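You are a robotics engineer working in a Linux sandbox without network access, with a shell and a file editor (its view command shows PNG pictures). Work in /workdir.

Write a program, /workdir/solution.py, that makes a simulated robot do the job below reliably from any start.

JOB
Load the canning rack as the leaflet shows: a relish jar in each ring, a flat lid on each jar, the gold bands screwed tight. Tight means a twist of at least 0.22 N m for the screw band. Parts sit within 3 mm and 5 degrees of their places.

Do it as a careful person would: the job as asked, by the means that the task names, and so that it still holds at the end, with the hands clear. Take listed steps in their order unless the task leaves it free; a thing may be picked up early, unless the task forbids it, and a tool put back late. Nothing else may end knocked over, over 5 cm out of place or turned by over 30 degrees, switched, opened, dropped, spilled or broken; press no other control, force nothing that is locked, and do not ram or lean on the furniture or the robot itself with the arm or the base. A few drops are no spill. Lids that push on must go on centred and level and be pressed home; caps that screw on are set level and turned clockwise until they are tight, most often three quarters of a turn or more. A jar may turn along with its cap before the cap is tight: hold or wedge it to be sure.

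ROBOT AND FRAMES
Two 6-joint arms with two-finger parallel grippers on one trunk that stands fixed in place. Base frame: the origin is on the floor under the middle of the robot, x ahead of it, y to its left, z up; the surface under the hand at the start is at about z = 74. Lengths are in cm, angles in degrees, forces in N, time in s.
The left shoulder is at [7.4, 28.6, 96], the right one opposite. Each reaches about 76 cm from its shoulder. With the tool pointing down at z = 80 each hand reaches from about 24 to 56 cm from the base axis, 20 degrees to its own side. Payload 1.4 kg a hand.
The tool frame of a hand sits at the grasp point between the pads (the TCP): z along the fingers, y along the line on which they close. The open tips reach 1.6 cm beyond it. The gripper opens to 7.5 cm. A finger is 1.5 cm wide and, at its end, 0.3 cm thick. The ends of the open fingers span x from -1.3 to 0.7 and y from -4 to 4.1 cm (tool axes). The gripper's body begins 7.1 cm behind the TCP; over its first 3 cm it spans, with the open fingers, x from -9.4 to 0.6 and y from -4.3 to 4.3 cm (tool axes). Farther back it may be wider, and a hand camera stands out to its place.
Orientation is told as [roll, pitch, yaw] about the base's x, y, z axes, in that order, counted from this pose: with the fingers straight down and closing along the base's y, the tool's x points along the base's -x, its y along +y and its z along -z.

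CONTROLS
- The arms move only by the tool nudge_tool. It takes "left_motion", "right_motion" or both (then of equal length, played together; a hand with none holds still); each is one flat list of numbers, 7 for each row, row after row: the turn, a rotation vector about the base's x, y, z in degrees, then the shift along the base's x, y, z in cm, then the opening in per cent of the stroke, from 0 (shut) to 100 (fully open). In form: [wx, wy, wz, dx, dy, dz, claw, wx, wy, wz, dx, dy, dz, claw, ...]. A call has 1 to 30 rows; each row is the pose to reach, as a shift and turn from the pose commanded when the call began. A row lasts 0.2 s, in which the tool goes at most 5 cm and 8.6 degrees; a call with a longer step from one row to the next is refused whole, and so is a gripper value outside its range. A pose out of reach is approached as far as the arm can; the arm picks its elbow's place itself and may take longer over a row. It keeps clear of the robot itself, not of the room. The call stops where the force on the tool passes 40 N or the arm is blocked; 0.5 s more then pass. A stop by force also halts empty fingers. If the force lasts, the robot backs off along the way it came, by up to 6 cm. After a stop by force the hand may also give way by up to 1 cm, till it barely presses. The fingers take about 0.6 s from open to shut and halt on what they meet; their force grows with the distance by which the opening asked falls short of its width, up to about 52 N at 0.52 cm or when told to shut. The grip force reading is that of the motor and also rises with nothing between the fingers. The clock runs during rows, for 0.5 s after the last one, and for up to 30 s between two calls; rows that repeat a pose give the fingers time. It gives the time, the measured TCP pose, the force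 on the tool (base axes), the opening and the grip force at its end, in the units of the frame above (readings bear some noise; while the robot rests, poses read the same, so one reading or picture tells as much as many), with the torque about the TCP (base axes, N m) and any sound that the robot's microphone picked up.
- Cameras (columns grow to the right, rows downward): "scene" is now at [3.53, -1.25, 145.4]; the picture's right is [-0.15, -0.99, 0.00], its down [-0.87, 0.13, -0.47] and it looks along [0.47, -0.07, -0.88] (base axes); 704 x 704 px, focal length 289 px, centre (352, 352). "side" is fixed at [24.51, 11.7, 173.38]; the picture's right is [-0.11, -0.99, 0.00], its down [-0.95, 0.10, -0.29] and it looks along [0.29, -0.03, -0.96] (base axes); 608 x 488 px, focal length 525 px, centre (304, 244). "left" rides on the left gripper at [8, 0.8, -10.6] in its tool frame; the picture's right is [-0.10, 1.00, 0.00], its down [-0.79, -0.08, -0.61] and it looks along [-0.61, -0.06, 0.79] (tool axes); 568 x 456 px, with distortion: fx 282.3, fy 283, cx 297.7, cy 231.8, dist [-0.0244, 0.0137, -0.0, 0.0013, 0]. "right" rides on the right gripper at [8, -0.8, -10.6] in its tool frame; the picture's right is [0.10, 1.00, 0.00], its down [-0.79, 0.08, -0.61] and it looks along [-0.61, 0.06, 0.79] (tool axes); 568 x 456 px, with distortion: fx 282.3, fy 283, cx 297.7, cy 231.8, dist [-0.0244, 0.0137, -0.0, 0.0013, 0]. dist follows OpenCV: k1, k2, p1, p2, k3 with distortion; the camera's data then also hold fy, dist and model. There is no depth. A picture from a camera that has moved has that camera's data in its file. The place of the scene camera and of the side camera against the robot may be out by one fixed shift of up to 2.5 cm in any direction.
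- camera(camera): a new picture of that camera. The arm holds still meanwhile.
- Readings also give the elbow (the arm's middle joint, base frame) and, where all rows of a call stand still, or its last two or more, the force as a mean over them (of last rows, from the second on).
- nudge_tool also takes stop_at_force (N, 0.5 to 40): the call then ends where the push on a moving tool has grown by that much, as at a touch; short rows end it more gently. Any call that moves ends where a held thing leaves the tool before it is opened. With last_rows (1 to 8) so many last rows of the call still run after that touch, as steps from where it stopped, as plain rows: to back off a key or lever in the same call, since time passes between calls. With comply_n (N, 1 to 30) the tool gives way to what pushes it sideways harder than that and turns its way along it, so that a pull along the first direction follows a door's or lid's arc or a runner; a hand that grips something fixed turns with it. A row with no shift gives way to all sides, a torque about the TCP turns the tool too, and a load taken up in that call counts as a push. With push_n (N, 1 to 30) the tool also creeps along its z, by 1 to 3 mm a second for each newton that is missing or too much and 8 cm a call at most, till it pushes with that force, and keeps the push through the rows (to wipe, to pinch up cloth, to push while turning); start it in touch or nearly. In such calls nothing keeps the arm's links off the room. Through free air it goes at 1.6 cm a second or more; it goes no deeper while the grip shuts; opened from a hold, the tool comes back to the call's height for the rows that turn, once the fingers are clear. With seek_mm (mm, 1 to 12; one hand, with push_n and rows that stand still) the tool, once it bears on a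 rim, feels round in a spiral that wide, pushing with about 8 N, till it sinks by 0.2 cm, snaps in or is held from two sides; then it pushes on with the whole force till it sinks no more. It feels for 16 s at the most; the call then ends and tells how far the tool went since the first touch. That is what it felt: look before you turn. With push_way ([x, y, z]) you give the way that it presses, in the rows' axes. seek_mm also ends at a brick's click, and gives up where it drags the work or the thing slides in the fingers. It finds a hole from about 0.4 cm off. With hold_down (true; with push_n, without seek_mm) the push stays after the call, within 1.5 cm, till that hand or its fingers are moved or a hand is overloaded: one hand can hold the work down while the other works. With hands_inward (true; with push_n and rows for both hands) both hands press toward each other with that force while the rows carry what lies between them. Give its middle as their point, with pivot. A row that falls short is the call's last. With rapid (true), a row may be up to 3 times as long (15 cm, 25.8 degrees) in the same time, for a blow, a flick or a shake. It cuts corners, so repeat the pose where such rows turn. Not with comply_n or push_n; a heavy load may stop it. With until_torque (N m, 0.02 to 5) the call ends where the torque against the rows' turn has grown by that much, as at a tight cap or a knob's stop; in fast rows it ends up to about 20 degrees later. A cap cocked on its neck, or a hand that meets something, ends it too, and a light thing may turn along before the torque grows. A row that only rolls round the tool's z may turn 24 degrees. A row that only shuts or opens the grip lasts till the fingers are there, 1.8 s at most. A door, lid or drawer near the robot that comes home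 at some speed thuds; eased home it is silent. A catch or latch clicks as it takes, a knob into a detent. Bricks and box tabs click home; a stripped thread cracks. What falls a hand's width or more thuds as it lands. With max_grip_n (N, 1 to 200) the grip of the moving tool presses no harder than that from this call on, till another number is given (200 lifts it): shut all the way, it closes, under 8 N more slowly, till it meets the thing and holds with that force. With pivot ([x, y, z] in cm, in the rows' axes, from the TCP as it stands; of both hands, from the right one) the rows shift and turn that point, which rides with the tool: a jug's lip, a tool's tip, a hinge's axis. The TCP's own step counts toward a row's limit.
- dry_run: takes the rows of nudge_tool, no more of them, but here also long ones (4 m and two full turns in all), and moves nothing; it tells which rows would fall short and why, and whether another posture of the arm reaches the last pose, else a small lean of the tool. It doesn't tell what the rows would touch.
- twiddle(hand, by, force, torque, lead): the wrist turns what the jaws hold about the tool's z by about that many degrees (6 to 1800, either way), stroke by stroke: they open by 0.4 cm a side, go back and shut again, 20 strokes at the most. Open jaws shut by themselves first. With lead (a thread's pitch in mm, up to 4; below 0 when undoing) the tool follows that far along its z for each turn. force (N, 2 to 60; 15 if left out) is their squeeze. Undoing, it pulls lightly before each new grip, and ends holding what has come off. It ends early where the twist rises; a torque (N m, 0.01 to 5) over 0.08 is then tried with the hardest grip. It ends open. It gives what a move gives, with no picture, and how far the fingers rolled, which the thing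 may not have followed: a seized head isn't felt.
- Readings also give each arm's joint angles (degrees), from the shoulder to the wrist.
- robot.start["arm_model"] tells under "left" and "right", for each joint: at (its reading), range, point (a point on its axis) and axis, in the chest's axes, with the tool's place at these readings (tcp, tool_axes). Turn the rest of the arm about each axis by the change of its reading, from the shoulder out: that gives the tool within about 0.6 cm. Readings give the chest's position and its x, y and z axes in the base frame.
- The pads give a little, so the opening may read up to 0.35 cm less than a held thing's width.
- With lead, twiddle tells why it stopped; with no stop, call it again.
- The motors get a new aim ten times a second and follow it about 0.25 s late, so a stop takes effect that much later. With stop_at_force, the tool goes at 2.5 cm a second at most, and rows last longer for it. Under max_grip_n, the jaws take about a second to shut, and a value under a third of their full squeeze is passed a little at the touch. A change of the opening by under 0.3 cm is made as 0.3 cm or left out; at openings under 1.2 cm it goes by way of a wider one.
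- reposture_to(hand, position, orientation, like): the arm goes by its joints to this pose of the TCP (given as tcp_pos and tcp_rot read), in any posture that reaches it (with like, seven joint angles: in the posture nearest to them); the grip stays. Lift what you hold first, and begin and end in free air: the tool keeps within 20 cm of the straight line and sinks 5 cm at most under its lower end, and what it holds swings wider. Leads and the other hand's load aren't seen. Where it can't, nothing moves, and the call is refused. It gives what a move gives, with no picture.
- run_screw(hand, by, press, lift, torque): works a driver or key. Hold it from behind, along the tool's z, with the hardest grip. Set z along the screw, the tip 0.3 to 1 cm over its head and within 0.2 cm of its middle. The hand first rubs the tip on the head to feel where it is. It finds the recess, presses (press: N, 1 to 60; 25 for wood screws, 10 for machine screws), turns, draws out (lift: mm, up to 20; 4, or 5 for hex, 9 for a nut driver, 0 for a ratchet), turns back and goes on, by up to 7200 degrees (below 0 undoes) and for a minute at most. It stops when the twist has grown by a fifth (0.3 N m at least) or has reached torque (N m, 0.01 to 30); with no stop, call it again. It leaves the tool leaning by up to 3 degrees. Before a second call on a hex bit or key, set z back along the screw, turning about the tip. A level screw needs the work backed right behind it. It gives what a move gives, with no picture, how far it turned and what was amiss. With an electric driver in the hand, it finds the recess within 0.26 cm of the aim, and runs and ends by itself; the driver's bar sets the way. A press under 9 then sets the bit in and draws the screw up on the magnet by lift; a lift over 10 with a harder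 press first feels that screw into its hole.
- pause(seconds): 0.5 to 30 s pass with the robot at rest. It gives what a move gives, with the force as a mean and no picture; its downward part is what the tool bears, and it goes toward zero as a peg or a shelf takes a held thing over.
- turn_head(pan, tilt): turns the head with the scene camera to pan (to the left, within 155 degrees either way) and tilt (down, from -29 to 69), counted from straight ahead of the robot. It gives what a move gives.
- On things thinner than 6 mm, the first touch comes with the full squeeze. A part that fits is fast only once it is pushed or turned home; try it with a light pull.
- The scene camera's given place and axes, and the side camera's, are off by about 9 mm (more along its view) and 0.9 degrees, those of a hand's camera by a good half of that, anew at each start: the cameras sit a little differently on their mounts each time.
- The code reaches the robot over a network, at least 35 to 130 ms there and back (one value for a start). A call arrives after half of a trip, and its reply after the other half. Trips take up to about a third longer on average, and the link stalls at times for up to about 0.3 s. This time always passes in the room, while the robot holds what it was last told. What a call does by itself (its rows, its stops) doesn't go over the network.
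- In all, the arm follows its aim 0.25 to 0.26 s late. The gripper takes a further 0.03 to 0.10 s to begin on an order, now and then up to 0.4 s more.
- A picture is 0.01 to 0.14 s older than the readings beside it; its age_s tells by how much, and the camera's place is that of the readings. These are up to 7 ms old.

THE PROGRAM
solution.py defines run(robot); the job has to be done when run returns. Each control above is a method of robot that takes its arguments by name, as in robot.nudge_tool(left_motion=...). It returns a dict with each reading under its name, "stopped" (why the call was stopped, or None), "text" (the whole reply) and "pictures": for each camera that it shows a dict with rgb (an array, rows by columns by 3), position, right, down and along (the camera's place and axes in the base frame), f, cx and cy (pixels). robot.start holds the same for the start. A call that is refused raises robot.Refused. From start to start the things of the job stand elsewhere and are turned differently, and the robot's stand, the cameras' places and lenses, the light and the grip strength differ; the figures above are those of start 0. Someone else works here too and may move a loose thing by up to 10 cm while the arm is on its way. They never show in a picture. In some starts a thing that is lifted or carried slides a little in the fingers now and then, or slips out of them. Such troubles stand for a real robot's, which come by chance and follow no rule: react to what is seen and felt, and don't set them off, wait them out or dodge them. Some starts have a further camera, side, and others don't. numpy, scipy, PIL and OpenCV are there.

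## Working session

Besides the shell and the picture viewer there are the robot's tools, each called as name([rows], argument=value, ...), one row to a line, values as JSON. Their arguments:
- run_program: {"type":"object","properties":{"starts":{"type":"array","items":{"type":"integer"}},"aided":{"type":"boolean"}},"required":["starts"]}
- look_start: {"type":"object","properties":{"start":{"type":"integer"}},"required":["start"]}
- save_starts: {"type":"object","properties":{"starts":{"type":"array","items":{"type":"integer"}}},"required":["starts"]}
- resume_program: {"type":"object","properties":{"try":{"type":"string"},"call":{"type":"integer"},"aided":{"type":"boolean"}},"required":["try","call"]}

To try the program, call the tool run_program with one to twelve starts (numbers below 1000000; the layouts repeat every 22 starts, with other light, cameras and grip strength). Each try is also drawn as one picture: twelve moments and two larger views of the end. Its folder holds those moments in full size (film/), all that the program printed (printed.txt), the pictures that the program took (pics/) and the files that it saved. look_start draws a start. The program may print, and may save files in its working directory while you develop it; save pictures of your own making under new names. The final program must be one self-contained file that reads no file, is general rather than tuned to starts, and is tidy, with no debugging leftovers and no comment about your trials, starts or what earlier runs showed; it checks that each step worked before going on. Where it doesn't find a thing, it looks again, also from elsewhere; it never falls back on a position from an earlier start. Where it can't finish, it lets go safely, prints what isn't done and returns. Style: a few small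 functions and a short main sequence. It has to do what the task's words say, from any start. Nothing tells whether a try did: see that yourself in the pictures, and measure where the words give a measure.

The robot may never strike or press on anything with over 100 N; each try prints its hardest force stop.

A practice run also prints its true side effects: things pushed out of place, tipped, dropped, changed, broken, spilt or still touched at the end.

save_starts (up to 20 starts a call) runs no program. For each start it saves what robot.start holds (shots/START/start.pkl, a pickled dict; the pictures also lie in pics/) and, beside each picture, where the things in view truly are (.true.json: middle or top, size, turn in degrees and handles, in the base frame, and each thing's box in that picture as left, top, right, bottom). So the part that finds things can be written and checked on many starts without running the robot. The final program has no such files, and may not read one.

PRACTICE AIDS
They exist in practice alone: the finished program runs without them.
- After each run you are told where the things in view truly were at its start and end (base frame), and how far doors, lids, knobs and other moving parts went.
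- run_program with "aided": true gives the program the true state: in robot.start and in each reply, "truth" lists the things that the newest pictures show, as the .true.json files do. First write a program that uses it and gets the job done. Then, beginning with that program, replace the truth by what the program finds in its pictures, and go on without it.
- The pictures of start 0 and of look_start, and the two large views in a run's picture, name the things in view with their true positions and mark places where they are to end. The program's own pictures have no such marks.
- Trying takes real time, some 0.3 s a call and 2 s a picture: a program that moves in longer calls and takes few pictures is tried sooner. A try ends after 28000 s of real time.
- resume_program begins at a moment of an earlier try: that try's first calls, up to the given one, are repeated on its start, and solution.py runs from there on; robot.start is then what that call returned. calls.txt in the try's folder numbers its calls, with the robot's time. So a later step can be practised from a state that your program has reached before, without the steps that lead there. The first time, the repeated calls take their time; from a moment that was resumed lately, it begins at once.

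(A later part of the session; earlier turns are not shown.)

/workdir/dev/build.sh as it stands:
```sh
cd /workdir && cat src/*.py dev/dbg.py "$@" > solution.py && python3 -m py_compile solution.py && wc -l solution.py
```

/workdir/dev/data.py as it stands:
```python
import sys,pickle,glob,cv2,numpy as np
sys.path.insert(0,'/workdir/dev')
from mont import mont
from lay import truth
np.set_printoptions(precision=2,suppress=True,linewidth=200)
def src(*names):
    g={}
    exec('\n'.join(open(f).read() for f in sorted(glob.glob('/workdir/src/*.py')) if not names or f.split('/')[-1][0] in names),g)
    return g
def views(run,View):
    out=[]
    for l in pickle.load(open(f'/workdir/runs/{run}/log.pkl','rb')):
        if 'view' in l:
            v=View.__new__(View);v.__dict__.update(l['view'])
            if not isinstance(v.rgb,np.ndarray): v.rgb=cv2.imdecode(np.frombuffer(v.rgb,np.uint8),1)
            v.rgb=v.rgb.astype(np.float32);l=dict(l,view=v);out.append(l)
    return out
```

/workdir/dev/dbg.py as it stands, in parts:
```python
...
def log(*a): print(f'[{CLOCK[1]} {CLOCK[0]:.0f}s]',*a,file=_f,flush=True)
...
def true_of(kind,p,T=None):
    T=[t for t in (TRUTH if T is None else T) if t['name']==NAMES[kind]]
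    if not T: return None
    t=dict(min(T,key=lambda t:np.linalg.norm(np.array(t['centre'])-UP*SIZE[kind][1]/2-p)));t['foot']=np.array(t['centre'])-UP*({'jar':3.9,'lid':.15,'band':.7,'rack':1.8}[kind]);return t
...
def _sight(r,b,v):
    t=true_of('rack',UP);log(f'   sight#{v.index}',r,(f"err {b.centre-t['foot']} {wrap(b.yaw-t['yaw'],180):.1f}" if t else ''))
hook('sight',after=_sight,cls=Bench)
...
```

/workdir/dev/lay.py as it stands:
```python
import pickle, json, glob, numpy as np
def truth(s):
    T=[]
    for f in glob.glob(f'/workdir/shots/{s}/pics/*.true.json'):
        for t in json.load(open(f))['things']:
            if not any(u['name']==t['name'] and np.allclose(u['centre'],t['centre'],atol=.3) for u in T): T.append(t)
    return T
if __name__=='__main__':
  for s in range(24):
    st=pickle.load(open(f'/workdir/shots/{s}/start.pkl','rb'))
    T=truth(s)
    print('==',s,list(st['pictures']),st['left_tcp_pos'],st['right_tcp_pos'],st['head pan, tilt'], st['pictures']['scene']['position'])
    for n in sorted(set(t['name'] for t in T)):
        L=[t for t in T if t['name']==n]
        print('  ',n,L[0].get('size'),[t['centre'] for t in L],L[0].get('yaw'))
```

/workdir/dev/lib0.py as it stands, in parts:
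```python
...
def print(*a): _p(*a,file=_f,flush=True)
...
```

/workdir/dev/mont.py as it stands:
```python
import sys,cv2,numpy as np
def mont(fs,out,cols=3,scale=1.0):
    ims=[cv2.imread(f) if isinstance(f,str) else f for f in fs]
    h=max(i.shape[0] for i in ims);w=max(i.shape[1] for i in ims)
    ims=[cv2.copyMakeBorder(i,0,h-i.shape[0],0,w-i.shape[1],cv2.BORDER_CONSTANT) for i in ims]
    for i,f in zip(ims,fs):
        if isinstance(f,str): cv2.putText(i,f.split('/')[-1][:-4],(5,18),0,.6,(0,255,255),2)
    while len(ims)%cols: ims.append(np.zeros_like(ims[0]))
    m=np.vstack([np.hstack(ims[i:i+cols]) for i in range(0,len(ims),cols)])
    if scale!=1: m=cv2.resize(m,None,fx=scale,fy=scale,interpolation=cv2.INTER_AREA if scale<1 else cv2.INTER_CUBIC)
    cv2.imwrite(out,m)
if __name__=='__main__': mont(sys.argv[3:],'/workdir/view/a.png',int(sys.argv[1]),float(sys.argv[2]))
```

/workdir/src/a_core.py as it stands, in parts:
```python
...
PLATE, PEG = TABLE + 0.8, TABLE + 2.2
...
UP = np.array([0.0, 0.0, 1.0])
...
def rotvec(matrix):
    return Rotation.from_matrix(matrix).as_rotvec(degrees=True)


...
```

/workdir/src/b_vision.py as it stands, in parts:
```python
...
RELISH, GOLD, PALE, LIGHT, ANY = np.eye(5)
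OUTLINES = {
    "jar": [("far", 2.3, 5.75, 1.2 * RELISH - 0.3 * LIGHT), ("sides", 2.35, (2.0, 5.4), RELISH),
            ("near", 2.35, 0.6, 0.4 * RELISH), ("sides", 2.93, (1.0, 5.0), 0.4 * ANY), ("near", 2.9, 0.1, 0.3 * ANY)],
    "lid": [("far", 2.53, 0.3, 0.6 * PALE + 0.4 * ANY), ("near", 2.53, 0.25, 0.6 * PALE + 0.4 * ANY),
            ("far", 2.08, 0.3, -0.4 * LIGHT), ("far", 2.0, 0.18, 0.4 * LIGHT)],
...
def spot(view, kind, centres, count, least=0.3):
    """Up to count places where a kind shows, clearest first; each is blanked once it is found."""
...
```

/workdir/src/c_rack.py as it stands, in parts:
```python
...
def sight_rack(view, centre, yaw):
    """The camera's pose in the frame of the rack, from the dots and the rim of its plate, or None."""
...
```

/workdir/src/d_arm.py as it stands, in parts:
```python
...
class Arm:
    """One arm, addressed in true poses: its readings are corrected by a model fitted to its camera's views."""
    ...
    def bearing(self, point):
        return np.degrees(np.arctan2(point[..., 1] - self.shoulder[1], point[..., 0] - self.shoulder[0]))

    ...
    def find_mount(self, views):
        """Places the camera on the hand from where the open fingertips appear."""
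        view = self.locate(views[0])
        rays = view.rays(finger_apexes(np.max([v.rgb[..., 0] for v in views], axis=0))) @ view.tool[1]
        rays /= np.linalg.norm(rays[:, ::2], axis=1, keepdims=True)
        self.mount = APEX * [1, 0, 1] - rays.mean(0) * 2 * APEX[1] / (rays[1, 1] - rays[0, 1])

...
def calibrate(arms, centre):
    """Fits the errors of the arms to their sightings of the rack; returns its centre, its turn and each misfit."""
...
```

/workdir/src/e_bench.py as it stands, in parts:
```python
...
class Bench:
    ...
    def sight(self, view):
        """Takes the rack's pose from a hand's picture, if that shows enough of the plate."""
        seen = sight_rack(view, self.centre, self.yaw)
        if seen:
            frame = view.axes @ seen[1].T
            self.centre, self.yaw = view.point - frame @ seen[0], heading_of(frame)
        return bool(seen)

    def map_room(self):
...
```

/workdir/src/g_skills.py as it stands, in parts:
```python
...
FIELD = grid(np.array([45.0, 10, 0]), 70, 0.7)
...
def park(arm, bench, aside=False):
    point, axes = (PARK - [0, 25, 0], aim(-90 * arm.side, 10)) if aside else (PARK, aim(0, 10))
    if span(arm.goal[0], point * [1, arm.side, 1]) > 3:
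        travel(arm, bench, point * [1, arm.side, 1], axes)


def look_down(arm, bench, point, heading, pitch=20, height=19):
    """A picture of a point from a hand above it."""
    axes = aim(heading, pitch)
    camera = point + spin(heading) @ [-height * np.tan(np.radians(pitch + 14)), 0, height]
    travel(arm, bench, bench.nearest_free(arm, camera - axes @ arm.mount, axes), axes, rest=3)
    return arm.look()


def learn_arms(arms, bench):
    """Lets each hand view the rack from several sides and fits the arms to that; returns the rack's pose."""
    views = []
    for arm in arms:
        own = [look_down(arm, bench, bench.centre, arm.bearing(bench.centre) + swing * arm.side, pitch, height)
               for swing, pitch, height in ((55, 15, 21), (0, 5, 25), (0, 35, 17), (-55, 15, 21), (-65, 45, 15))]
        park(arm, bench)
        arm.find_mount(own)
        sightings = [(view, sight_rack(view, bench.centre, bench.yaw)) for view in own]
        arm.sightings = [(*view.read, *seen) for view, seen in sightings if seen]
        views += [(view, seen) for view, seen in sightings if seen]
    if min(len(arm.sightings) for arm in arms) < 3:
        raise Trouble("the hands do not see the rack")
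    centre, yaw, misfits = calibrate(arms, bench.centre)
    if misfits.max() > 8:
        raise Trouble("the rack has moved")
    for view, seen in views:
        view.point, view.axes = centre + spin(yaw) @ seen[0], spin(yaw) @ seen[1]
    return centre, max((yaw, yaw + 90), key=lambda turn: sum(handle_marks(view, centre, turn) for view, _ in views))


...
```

View /workdir/view/a.png

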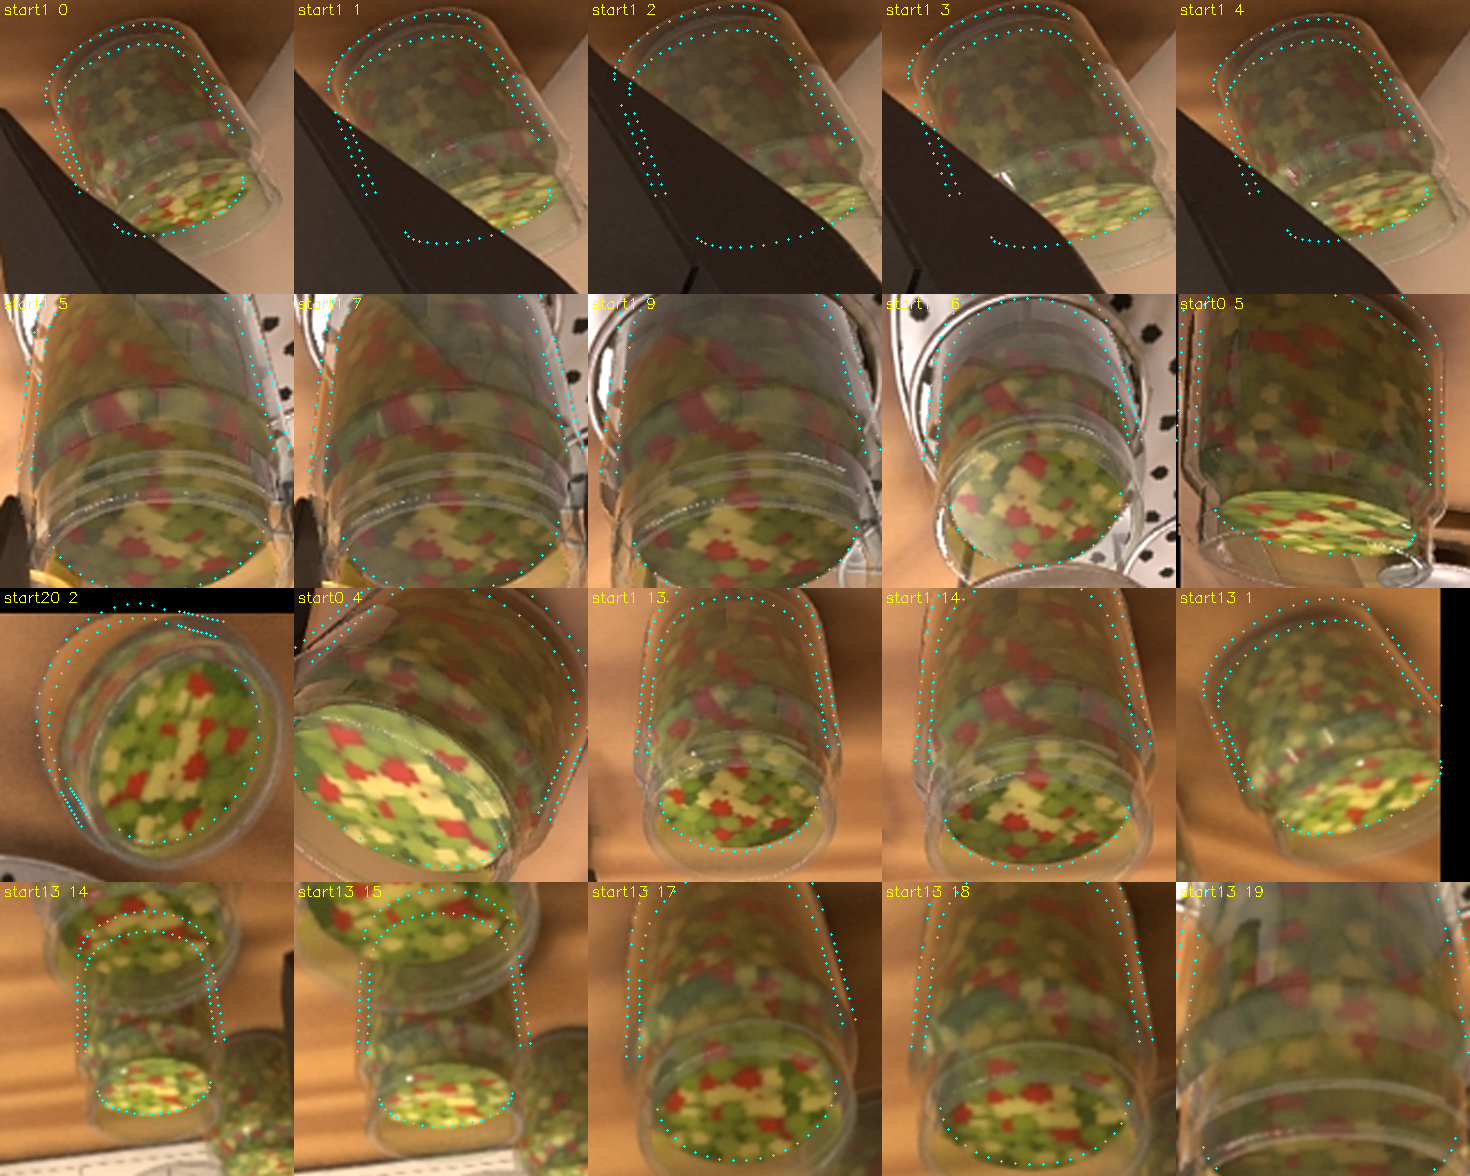

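```bash
cd /workdir && python3 - <<'E'
import re
s=open('src/b_vision.py').read()
old=s[s.index('    "jar": [("far"'):s.index('    "lid": [("far"')]
s=s.replace(old,'''    "jar": [("far", 2.17, 6.6, 1.2 * RELISH - 0.3 * LIGHT), ("sides", 2.6, (1.5, 5.0), RELISH),
            ("near", 2.55, 0.9, 0.4 * RELISH), ("sides", 2.92, (1.0, 5.0), 0.4 * ANY), ("near", 2.85, 0.1, 0.3 * ANY)],
''')
open('src/b_vision.py','w').write(s)
E
grep -n "cal\|Trouble" runs/017_start0/out.txt | head; grep -h "cal " runs/017_start1/out.txt runs/017_start13/out.txt
cd dev && cat > t23.py <<'E'
from data import *
globals().update(src())
L=views(sys.argv[1],View);c=spot(L[0]['view'],'rack',FIELD+UP*PLATE,1,.4)[0];print(c)
class R: pass
r=R();r.start=pickle.load(open(f'/workdir/shots/{sys.argv[1].split("start")[1]}/start.pkl','rb'));arms=[Arm(r,'left'),Arm(r,'right')]
for a in arms:
    own=[l['view'] for l in L[1:11] if l['arm']==a.name];a.find_mount(own)
    S=[(v,sight_rack(v,c,0.)) for v in own];a.sightings=[(*v.read,*s) for v,s in S if s]
    for v,s in S:
        if s: f=v.axes@s[1].T;print(a.name,v.point-f@s[0],rotvec(f))
        else: print(a.name,None)
print(calibrate(arms,c))
E
python3 t23.py 017_start0; python3 ov.py 017_start0 full 1 2 3 4 5 6 7 8 9 10
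```

```text
1:[26 48s] cal [21.57 -0.68 74.8 ] -4 [  1.32   1.96   3.32   1.16 449.07   1.27   1.8    0.97   1.34   0.92] [  7.77   0.45 -10.  ] [  8.43  -1.38 -10.98]
2:Traceback (most recent call last):
14:    raise Trouble("the rack has moved")
15:<run_path>.Trouble: the rack has moved
[26 50s] cal [38.91 10.77 74.8 ] -1 [0.4  0.73 0.84 0.63 0.98 1.08 1.29 2.28 1.74 1.7 ] [  7.8    0.11 -10.23] [  8.23  -1.34 -11.16]
[26 50s] cal [37.91  6.3  74.8 ] -5 [1.08 0.92 0.73 1.5  1.15 1.91 1.44 2.72 1.2  1.26] [  7.16   1.08 -10.2 ] [  8.78  -0.88 -11.06]
[56.9  0.9 74.8]
left [56.49  1.27 74.69] [ 0.69  3.27 42.98]
left [56.59  1.69 74.53] [ 0.76  3.71 43.11]
left [56.72  1.64 74.12] [ 0.42  3.79 42.12]
left [57.    1.36 74.7 ] [ 0.62  4.3  42.94]
left [57.35  1.08 75.31] [ -3.75   3.44 -47.15]
right [57.34  2.23 74.98] [  0.57  -0.27 -42.39]
right [56.99  3.18 75.26] [  1.96  -0.66 -42.49]
right [58.04  2.26 75.7 ] [  0.44  -3.36 -42.97]
right [57.21  3.31 75.48] [  3.27  -1.62 -42.39]
right [57.68  2.28 76.25] [  4.59  -4.52 -44.2 ]
(array([21.57, -0.68, 74.8 ]), np.float64(-4.423087165824472), array([  1.32,   1.96,   3.32,   1.16, 449.07,   1.27,   1.8 ,   0.97,   1.34,   0.92]))
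```

View /workdir/view/a.png

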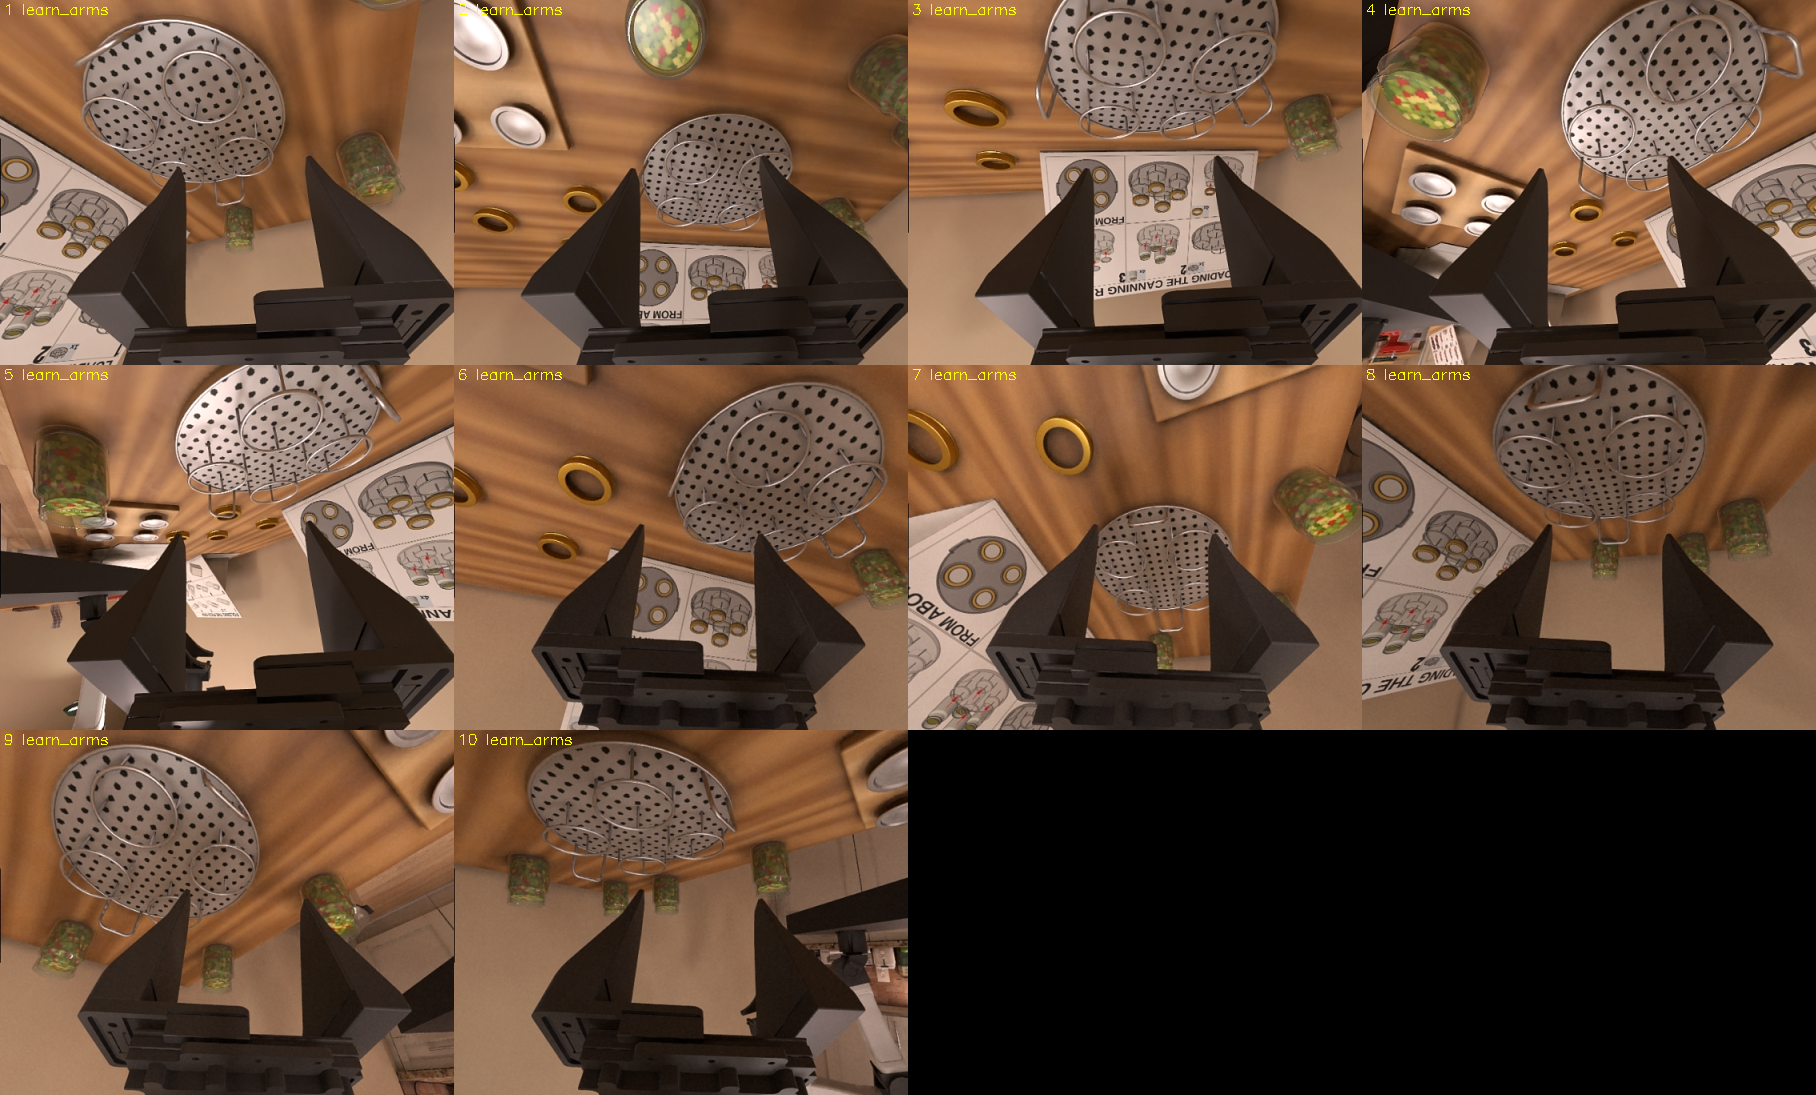

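```bash
cd /workdir && python3 - <<'E'
s=open('src/g_skills.py').read()
old=s[s.index('    views = []\n    for arm in arms:\n        own'):s.index('    if min(len(arm.sightings)')]
s=s.replace(old,'''    views = []
    for arm in arms:
        own, arm.sightings = [], []
        for swing, pitch, height in ((55, 15, 21), (0, 5, 25), (0, 35, 17), (-55, 15, 21), (-65, 45, 15)):
            own.append(look_down(arm, bench, bench.centre, arm.bearing(bench.centre) + swing * arm.side, pitch, height))
            seen = bench.sight(own[-1])
            if seen:
                arm.sightings.append((*own[-1].read, *seen))
                views.append((own[-1], seen))
        park(arm, bench)
        arm.find_mount(own)
''')
open('src/g_skills.py','w').write(s)
s=open('src/e_bench.py').read()
s=s.replace("        return bool(seen)\n","        return seen\n")
open('src/e_bench.py','w').write(s)
s=open('dev/dbg.py').read()
s=s.replace("t=true_of('rack',UP);log(f'   sight#{v.index}',r,","t=true_of('rack',UP);'bench' in STATE and log(f'   sight#{v.index}',bool(r),")
open('dev/dbg.py','w').write(s)
E
sh dev/build.sh
```

```text
1280 solution.py
```

run_program(starts=[1,0,13], aided=true)

```text
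start 1: the program ran to its end; ended at 428 s after 236 calls; force stops 0; side effects: none; picture: runs/018_start1/film.png
truly, at the start (base frame, cm): canning rack middle [39.0, 12.0, 76.6], turned -88.0 degrees; relish jar middle [42.5, 43.0, 77.9], turned 112.0 degrees; flat lid middle [25.9, -9.6, 76.4], turned -101.0 degrees; relish jar middle [54.9, 44.2, 77.9], turned -173.0 degrees; flat lid middle [24.3, -18.1, 76.4], turned -101.0 degrees; relish jar middle [32.6, 30.0, 77.9], turned 137.0 degrees; flat lid middle [34.1, -11.1, 76.4], turned -101.0 degrees; relish jar middle [53.8, 31.5, 77.9], turned 34.0 degrees; flat lid middle [32.5, -19.6, 76.4], turned -101.0 degrees; screw band middle [43.0, -9.0, 74.7], turned -90.0 degrees; screw band middle [46.6, -17.3, 74.7], turned -85.0 degrees; screw band middle [54.9, -6.8, 74.7], turned 86.0 degrees; screw band middle [63.6, -14.1, 74.7], turned 141.0 degrees; peg board middle [29.2, -14.6, 75.1], turned -101.0 degrees; white pizza box lid flap middle [37.5, -31.9, 74.1], turned to 0.0 degrees (shut 90.0, open 0.0); white pizza box left lid wing middle [27.4, -42.2, 74.1], turned to 0.0 degrees (shut 90.0, open 0.0)
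truly, at the end (base frame, cm): canning rack middle [39.0, 12.0, 76.6], turned -88.0 degrees; relish jar middle [43.8, 7.3, 78.7], turned 62.0 degrees; flat lid middle [25.9, -9.6, 76.4], turned -101.0 degrees; relish jar middle [43.9, 16.8, 78.7], turned 102.0 degrees; flat lid middle [24.3, -18.1, 76.4], turned -101.0 degrees; relish jar middle [34.2, 7.2, 78.7], turned 98.0 degrees; flat lid middle [34.1, -11.1, 76.4], turned -101.0 degrees; relish jar middle [53.8, 31.5, 77.9], turned 34.0 degrees; flat lid middle [32.5, -19.6, 76.4], turned -101.0 degrees; screw band middle [43.0, -9.0, 74.7], turned -90.0 degrees; screw band middle [46.6, -17.3, 74.7], turned -85.0 degrees; screw band middle [54.9, -6.8, 74.7], turned 86.0 degrees; screw band middle [63.6, -14.1, 74.7], turned 141.0 degrees; white pizza box left lid wing middle [27.4, -42.2, 74.1], turned to 0.0 degrees (shut 90.0, open 0.0); white pizza box lid middle [37.5, -42.5, 74.1], turned to 0.0 degrees (shut 90.0, open 0.0); white pizza box lid flap middle [37.5, -31.9, 74.1], turned to 0.0 degrees (shut 90.0, open 0.0)
truly, parts that move: white pizza box lid flap turns from 90 (shut) to 0 (open) degrees: 0 at the start, 0 to 0 on the way, 0 at the end; white pizza box left lid wing turns from 90 (shut) to 0 (open) degrees: 0 at the start, 0 to 0 on the way, 0 at the end; white pizza box lid turns from 90 (shut) to 0 (open) degrees: 0 at the start, 0 to 0 on the way, 0 at the end

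start 0: the program ran to its end; ended at 159 s after 87 calls; force stops 0; side effects: cn jar2 is still touched; picture: runs/018_start0/film.png
truly, at the start (base frame, cm): canning rack middle [57.5, 0.4, 76.6], turned -138.0 degrees; relish jar middle [54.5, 22.4, 77.9], turned 130.0 degrees; flat lid middle [29.4, -5.8, 76.4], turned -131.0 degrees; relish jar middle [65.8, 25.9, 77.9], turned 83.0 degrees; flat lid middle [23.8, -12.3, 76.4], turned -131.0 degrees; relish jar middle [38.2, 7.5, 77.9], turned -98.0 degrees; flat lid middle [35.7, -11.3, 76.4], turned -131.0 degrees; relish jar middle [76.9, 13.0, 77.9], turned -154.0 degrees; flat lid middle [30.1, -17.8, 76.4], turned -131.0 degrees; screw band middle [48.0, -18.1, 74.7], turned 134.0 degrees; screw band middle [33.1, -27.4, 74.7], turned -138.0 degrees; screw band middle [55.4, -31.4, 74.7], turned -160.0 degrees; screw band middle [41.8, -33.6, 74.7], turned 142.0 degrees; peg board middle [29.7, -11.8, 75.1], turned -131.0 degrees; white pizza box lid flap middle [21.6, -31.4, 74.1], turned to 0.0 degrees (shut 90.0, open 0.0); white pizza box lid middle [14.1, -38.9, 74.1], turned to 0.0 degrees (shut 90.0, open 0.0)
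truly, at the end (base frame, cm): canning rack middle [59.6, -6.8, 76.6], turned -140.0 degrees; relish jar middle [59.1, 0.4, 79.7], turned 105.0 degrees; flat lid middle [29.4, -5.8, 76.4], turned -131.0 degrees; relish jar middle [64.8, 2.8, 82.9], turned 63.0 degrees; flat lid middle [23.8, -12.3, 76.4], turned -131.0 degrees; relish jar middle [59.7, -6.7, 78.7], turned -149.0 degrees; flat lid middle [35.7, -11.3, 76.4], turned -131.0 degrees; relish jar middle [76.9, 13.0, 77.9], turned -154.0 degrees; flat lid middle [30.1, -17.8, 76.4], turned -131.0 degrees; screw band middle [48.0, -18.1, 74.7], turned 134.0 degrees; screw band middle [33.1, -27.4, 74.7], turned -138.0 degrees; screw band middle [55.4, -31.4, 74.7], turned -160.0 degrees; screw band middle [41.8, -33.6, 74.7], turned 142.0 degrees; canning leaflet middle [80.7, -16.4, 87.3], turned -136.0 degrees; white pizza box right lid wing middle [21.4, -45.8, 74.1], turned to 0.0 degrees (shut 90.0, open 0.0); white pizza box lid flap middle [21.6, -31.4, 74.1], turned to 0.0 degrees (shut 90.0, open 0.0)
truly, parts that move: white pizza box lid flap turns from 90 (shut) to 0 (open) degrees: 0 at the start, 0 to 0 on the way, 0 at the end; white pizza box lid turns from 90 (shut) to 0 (open) degrees: 0 at the start, 0 to 0 on the way, 0 at the end; white pizza box right lid wing turns from 90 (shut) to 0 (open) degrees: 0 at the start, 0 to 0 on the way, 0 at the end
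something holds the right hand back
something holds the left hand back
something holds the left hand back
something holds the left hand back

start 13: the program ran to its end; ended at 434 s after 241 calls; force stops 0; side effects: none; picture: runs/018_start13/film.png
truly, at the start (base frame, cm): canning rack middle [37.3, 7.5, 76.6], turned -3.0 degrees; relish jar middle [33.6, 42.1, 77.9], turned -47.0 degrees; flat lid middle [25.0, -11.2, 76.4], turned -97.0 degrees; relish jar middle [35.4, 26.9, 77.9], turned 15.0 degrees; flat lid middle [23.9, -19.7, 76.4], turned -97.0 degrees; relish jar middle [44.4, 25.9, 77.9], turned -9.0 degrees; flat lid middle [33.3, -12.2, 76.4], turned -97.0 degrees; relish jar middle [53.5, 30.3, 77.9], turned -89.0 degrees; flat lid middle [32.2, -20.7, 76.4], turned -97.0 degrees; screw band middle [46.7, -10.7, 74.7], turned -89.0 degrees; screw band middle [56.9, -3.9, 74.7], turned -152.0 degrees; screw band middle [62.7, -19.0, 74.7], turned 149.0 degrees; screw band middle [48.9, -21.2, 74.7], turned 138.0 degrees; peg board middle [28.6, -16.0, 75.1], turned -97.0 degrees; white pizza box lid flap middle [37.5, -31.9, 74.1], turned to 0.0 degrees (shut 90.0, open 0.0); white pizza box lid middle [37.5, -42.5, 74.1], turned to 0.0 degrees (shut 90.0, open 0.0)
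truly, at the end (base frame, cm): canning rack middle [37.3, 7.5, 76.6], turned -3.0 degrees; relish jar middle [42.2, 12.0, 78.7], turned -65.0 degrees; flat lid middle [25.0, -11.2, 76.4], turned -97.0 degrees; relish jar middle [42.0, 2.3, 78.7], turned -15.0 degrees; flat lid middle [23.9, -19.7, 76.4], turned -97.0 degrees; relish jar middle [33.0, 12.6, 78.7], turned -35.0 degrees; flat lid middle [33.3, -12.2, 76.4], turned -97.0 degrees; relish jar middle [53.5, 30.3, 77.9], turned -89.0 degrees; flat lid middle [32.2, -20.7, 76.4], turned -97.0 degrees; screw band middle [46.7, -10.7, 74.7], turned -89.0 degrees; screw band middle [56.9, -3.9, 74.7], turned -152.0 degrees; screw band middle [62.7, -19.0, 74.7], turned 149.0 degrees; screw band middle [48.9, -21.2, 74.7], turned 138.0 degrees; white pizza box left lid wing middle [27.4, -42.2, 74.1], turned to 0.0 degrees (shut 90.0, open 0.0); white pizza box lid middle [37.5, -42.5, 74.1], turned to 0.0 degrees (shut 90.0, open 0.0); white pizza box left back ear middle [26.5, -53.6, 74.1], turned to 0.0 degrees (shut 90.0, open 0.0)
truly, parts that move: white pizza box lid flap turns from 90 (shut) to 0 (open) degrees: 0 at the start, 0 to 0 on the way, 0 at the end; white pizza box lid turns from 90 (shut) to 0 (open) degrees: 0 at the start, 0 to 0 on the way, 0 at the end; white pizza box left lid wing turns from 90 (shut) to 0 (open) degrees: 0 at the start, 0 to 0 on the way, 0 at the end; white pizza box left back ear turns from 90 (shut) to 0 (open) degrees: 0 at the start, 0 to 0 on the way, 0 at the end
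```

```bash
cd /workdir; cut -c1-170 runs/018_start0/out.txt; echo; cut -c1-150 runs/018_start1/out.txt | head -48
```

```text
[26 48s] cal [57.67 -0.35 74.8 ] 40 [1.32 1.84 0.62 1.53 1.54 1.67 1.64 1.09 1.5  1.22] [  7.77   0.45 -10.  ] [  8.43  -1.39 -10.97]
[28 50s] bench [57.67 -0.35 74.8 ] 40 head [ 0.77 -1.25  0.  ] (array([57.5,  0.4, 74.8]), -138.0)
[29 50s]  note#12  j(55,22)0.8 j(39,7)0.9 j(78,12)1.2 j(67,26)1.1 l(29,-7)1.0 l(30,-19)1.2 l(35,-12)1.1 b(33,-29)1.4 b(48,-19)1.3 b(42,-35)1.6 b(56,-33)1.6 [4, 3, 4]
[29 50s] NEXT jar [38.85  6.9  73.99] r p45 h48 c1.2 ring 3
[32 59s]  note#13  j(38,7)0.2 [4, 3, 4]
[32 59s]  plan r p45 h49 c1.2 -> r p45 h26 c5.7
[38 66s]    fit#14 jar moved [-0.05 -0.49  0.01] s0.32 err [ 0.07 -0.61  0.01] t0
[43 74s]    shut w5.77 trim[ 0.19 -0.   -0.2 ]
[45 80s] TROUBLE something holds the right hand back @ ['load_next', 'seat_jar', 'bring_over', 'settle']
[48 88s] NEXT jar [55.26 22.05 74.  ] l p45 h-9 c1.2 ring 3
[51 93s]  note#15  j(55,22)1.0 j(67,25)1.4 [3, 3, 4]
[51 93s]  plan l p45 h-10 c1.2 -> l p45 h-28 c6.8
[57 100s]    fit#16 jar moved [ 0.45 -0.11  0.32] s0.29 err [ 1.17 -0.81  0.33] t0
[61 107s]    shut w5.81 trim[ 0.06 -0.28 -0.42]
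[63 112s] TROUBLE something holds the left hand back @ ['load_next', 'seat_jar', 'bring_over', 'settle']
[66 120s] NEXT jar [66.71 24.8  74.  ] l p45 h-5 c1.2 ring 3
[69 126s]  note#17  j(67,25)1.4 j(77,12)1.5 [2, 3, 4]
[69 126s]  plan l p45 h-5 c1.2 -> l p45 h-28 c6.8
[70 129s] TROUBLE something holds the left hand back @ ['load_next', 'pick_up', 'settle']
[73 136s] NEXT jar [66.66 24.83 74.  ] l p45 h-5 c1.2 ring 3
[76 142s]  note#18  j(67,25)1.4 [2, 3, 4]
[76 142s]  plan l p45 h-5 c1.2 -> l p45 h-28 c6.8
[80 147s]    fit#19 jar moved [-0.21  0.2  -0.09] s0.26 err [ 0.62 -0.86 -0.08] t0
[84 153s]    shut w5.85 trim[-0.21 -0.14 -0.37]
[86 159s] TROUBLE something holds the left hand back @ ['load_next', 'seat_jar', 'bring_over', 'settle']
Traceback (most recent call last):
  File "solution.py", line 1173, in run
    load_next(head, arms, bench)
    ~~~~~~~~~^^^^^^^^^^^^^^^^^^^
  File "solution.py", line 1057, in load_next
    {"jar": seat_jar, "lid": seat_lid, "band": seat_band}[kind](arm, bench, ring, seat)
    ~~~~~~~~~~~~~~~~~~~~~~~~~~~~~~~~~~~~~~~~~~~~~~~~~~~~~~~~~~~^^^^^^^^^^^^^^^^^^^^^^^^
  File "solution.py", line 1226, in g
    r=f(*a,**k)
  File "solution.py", line 999, in seat_jar
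    lower(arm, bring_over(arm, bench, ring, aim(plan.heading, plan.pitch)), 3.7)
               ~~~~~~~~~~^^^^^^^^^^^^^^^^^^^^^^^^^^^^^^^^^^^^^^^^^^^^^^^^^
  File "solution.py", line 1226, in g
    r=f(*a,**k)
  File "solution.py", line 974, in bring_over
    arm.settle(0.15)
    ~~~~~~~~~~^^^^^^
  File "solution.py", line 477, in settle
    raise Trouble(f"something holds the {self.name} hand back")
<run_path>.Trouble: something holds the left hand back

During handling of the above exception, another exception occurred:

Traceback (most recent call last):
  File "solution.py", line 1273, in run
    robot=Spy(robot);_run(robot)
                     ~~~~^^^^^^^
  File "solution.py", line 1181, in run
    back_off(arms, bench)
    ~~~~~~~~^^^^^^^^^^^^^
  File "solution.py", line 1225, in g
    if before: before(*a,**k)
               ~~~~~~^^^^^^^^
  File "solution.py", line 1266, in _back
    if STATE['n']>MAX_TROUBLE: raise SystemError('too much trouble')
                               ^^^^^^^^^^^^^^^^^^^^^^^^^^^^^^^^^^^^^
SystemError: too much trouble
[87 159s] END 0 0  jar [-1.09  0.47  1.  ] y105 t34 rack [59.6 -6.8] -140
[87 159s] END 1 0  rack [59.6 -6.8] -140
[87 159s] END 2 0  rack [59.6 -6.8] -140
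[87 159s] END 3 0  rack [59.6 -6.8] -140
[87 159s] real 119

[26 50s] cal [38.85 10.79 74.8 ] -1 [0.24 0.62 0.87 0.84 1.14 1.36 1.24 2.23 1.69 1.92] [  7.8    0.11 -10.23] [  8.23  -1.34 -11.16]
[28 52s] bench [38.85 10.79 74.8 ] 89 head [ 0.85 -2.01  0.  ] (array([39. , 12. , 74.8]), -88.0)
[29 52s]  note#12  j(54,31)0.7 j(32,30)0.5 j(55,43)0.7 j(42,43)0.5 l(32,-20)1.2 l(33,-12)1.2 b(42,-10)1.1 b(54,-8)1.2 b(46,-18)1.1 b(63,-15)1.3 [4, 2,
[29 52s] NEXT jar [32.38 29.52 74.  ] l p20 h-1 c0.0 ring 1
[32 60s]  note#13  j(33,29)1.1 [4, 2, 4]
[32 60s]  plan l p20 h-2 c0.0 -> l p20 h-41 c3.5
[35 63s]    fit#14 jar moved [-0.17 -0.01  0.06] s0.39 err [ 0.4  -0.9   0.06] t0
[37 68s]    shut w5.82 trim[-0.11 -0.01 -0.1 ]
[43 77s]    sight#15 True err [-0.2  -1.28  0.02] -2.6
[43 77s]    fit#15 jar moved [ 0.14 -0.06 -0.15] s0.35 err [-0.24 -1.07  0.04] t1
[43 77s]    over: held [1.32 0.04 5.31] target-ring [0. 0. 0.]
[46 81s]    low  jar [-0.19  0.14  3.7 ] y98 t0 rack [39. 12.] -88
[49 87s]  SEATED  jar [-0.19  0.14  0.  ] y98 t0 rack [39. 12.] -88
[49 87s] NEXT jar [42.44 42.54 74.  ] l p20 h-1 c0.2 ring 2
[52 93s]  note#16  j(56,43)2.2 j(44,42)1.7 [3, 2, 4]
[52 93s]  plan l p20 h17 c0.0 -> l p20 h-33 c3.4
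[55 97s]    fit#17 jar moved [ 0.01  0.04 -0.  ] s0.38 err [ 1.14 -1.18  0.  ] t0
[61 106s]    shut w5.82 trim[0.86 1.03 0.14]
[66 115s]    sight#18 True err [-0.15 -1.35  0.01] -2.7
[66 115s]    fit#18 jar moved [ 0.27 -0.08 -0.06] s0.34 err [ 0.14 -1.7  -0.19] t1
[66 115s]    over: held [1.18 0.08 5.27] target-ring [0. 0. 0.]
[71 122s]    low  jar [-0.64  0.11  3.9 ] y61 t1 rack [39. 12.] -88
[74 128s]  SEATED  jar [-0.14 -0.09  0.  ] y62 t0 rack [39. 12.] -88
[74 128s] NEXT jar [53.74 30.78 74.  ] l p30 h1 c0.5 ring 3
[77 133s]  note#19  [2, 2, 4]
[77 133s] NEXT jar [56.3 42.5 74. ] l p35 h-6 c1.0 ring 3
[80 137s]  note#20  j(56,43)2.0 j(55,30)1.7 [2, 2, 4]
[80 137s]  plan l p30 h64 c1.2 -> l p30 h-21 c4.3
[86 146s]    fit#21 jar moved [-0.13 -0.23  0.1 ] s0.43 err [ 1.1  -1.84  0.1 ] t0
[92 155s]    shut w5.76 trim[-0.17  0.54 -0.34]
[98 165s]    sight#22 True err [-0.09 -1.25 -0.03] -2.5
[98 165s]    fit#22 jar moved [ 0.28 -0.03  0.28] s0.29 err [ 0.04 -1.29  0.22] t1
[98 165s]    over: held [1.77 0.07 4.66] target-ring [0. 0. 0.]
[103 171s]    low  jar [ 0.09 -0.24  3.4 ] y102 t1 rack [39. 12.] -88
[106 178s]  SEATED  jar [ 0.29 -0.14  0.  ] y102 t0 rack [39. 12.] -88
[106 178s] NEXT jar [54.51 29.9  74.01] l p35 h-0 c0.8 ring 0
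[109 182s]  note#23  [1, 2, 4]
[111 186s]  note#24  j(54,31)0.8 l(32,-20)1.2 l(33,-12)1.2 b(54,-8)1.2 b(42,-10)1.1 b(46,-18)1.2 b(63,-15)1.3 [1, 2, 4]
[111 186s] NEXT jar [53.72 30.72 74.  ] l p30 h1 c0.5 ring 0
[114 192s]  note#25  [1, 2, 4]
[116 195s]  note#26  j(54,31)0.7 l(33,-12)1.2 l(32,-20)1.1 b(42,-10)1.1 b(54,-8)1.2 b(46,-18)1.1 b(63,-15)1.3 [1, 2, 4]
[116 195s] NEXT jar [53.75 30.77 74.  ] l p30 h1 c0.5 ring 0
[119 202s]  note#27  [1, 2, 4]
[121 205s]  note#28  j(54,31)0.7 l(33,-12)1.2 l(32,-20)1.2 b(54,-8)1.2 b(42,-10)1.1 b(46,-18)1.1 b(63,-15)1.3 [1, 2, 4]
[121 205s] NEXT jar [53.73 30.76 74.  ] l p30 h1 c0.5 ring 0
[124 211s]  note#29  [1, 2, 4]
[126 215s]  note#30  j(54,31)0.7 l(33,-12)1.2 l(32,-20)1.1 b(42,-10)1.1 b(54,-8)1.2 b(46,-18)1.2 b(63,-15)1.3 [1, 2, 4]
[126 215s] NEXT jar [53.75 30.77 74.  ] l p30 h1 c0.5 ring 0
```

```bash
cd /workdir && sed -n 44,47p runs/018_start0/calls.txt | cut -c1-300; cd dev; python3 ov.py full 018_start1 19 23 20 12 018_start13 24 25 018_start0 12 17; grep -n "note#2[45]" ../runs/018_start13/out.txt | cut -c1-150
```

```text
44 75.2 s nudge_tool
45 79.6 s nudge_tool
46 80.8 s nudge_tool
47 83.2 s nudge_tool
38:[116 187s]  note#24  j(54,29)1.2 l(26,-13)1.7 l(33,-22)1.4 l(25,-21)1.5 l(34,-13)1.3 b(63,-19)0.7 b(57,-5)0.9 b(48,-12)1.2 b(50,-22)1.1 [1, 4, 4]
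40:[119 194s]  note#25  [1, 4, 4]
```

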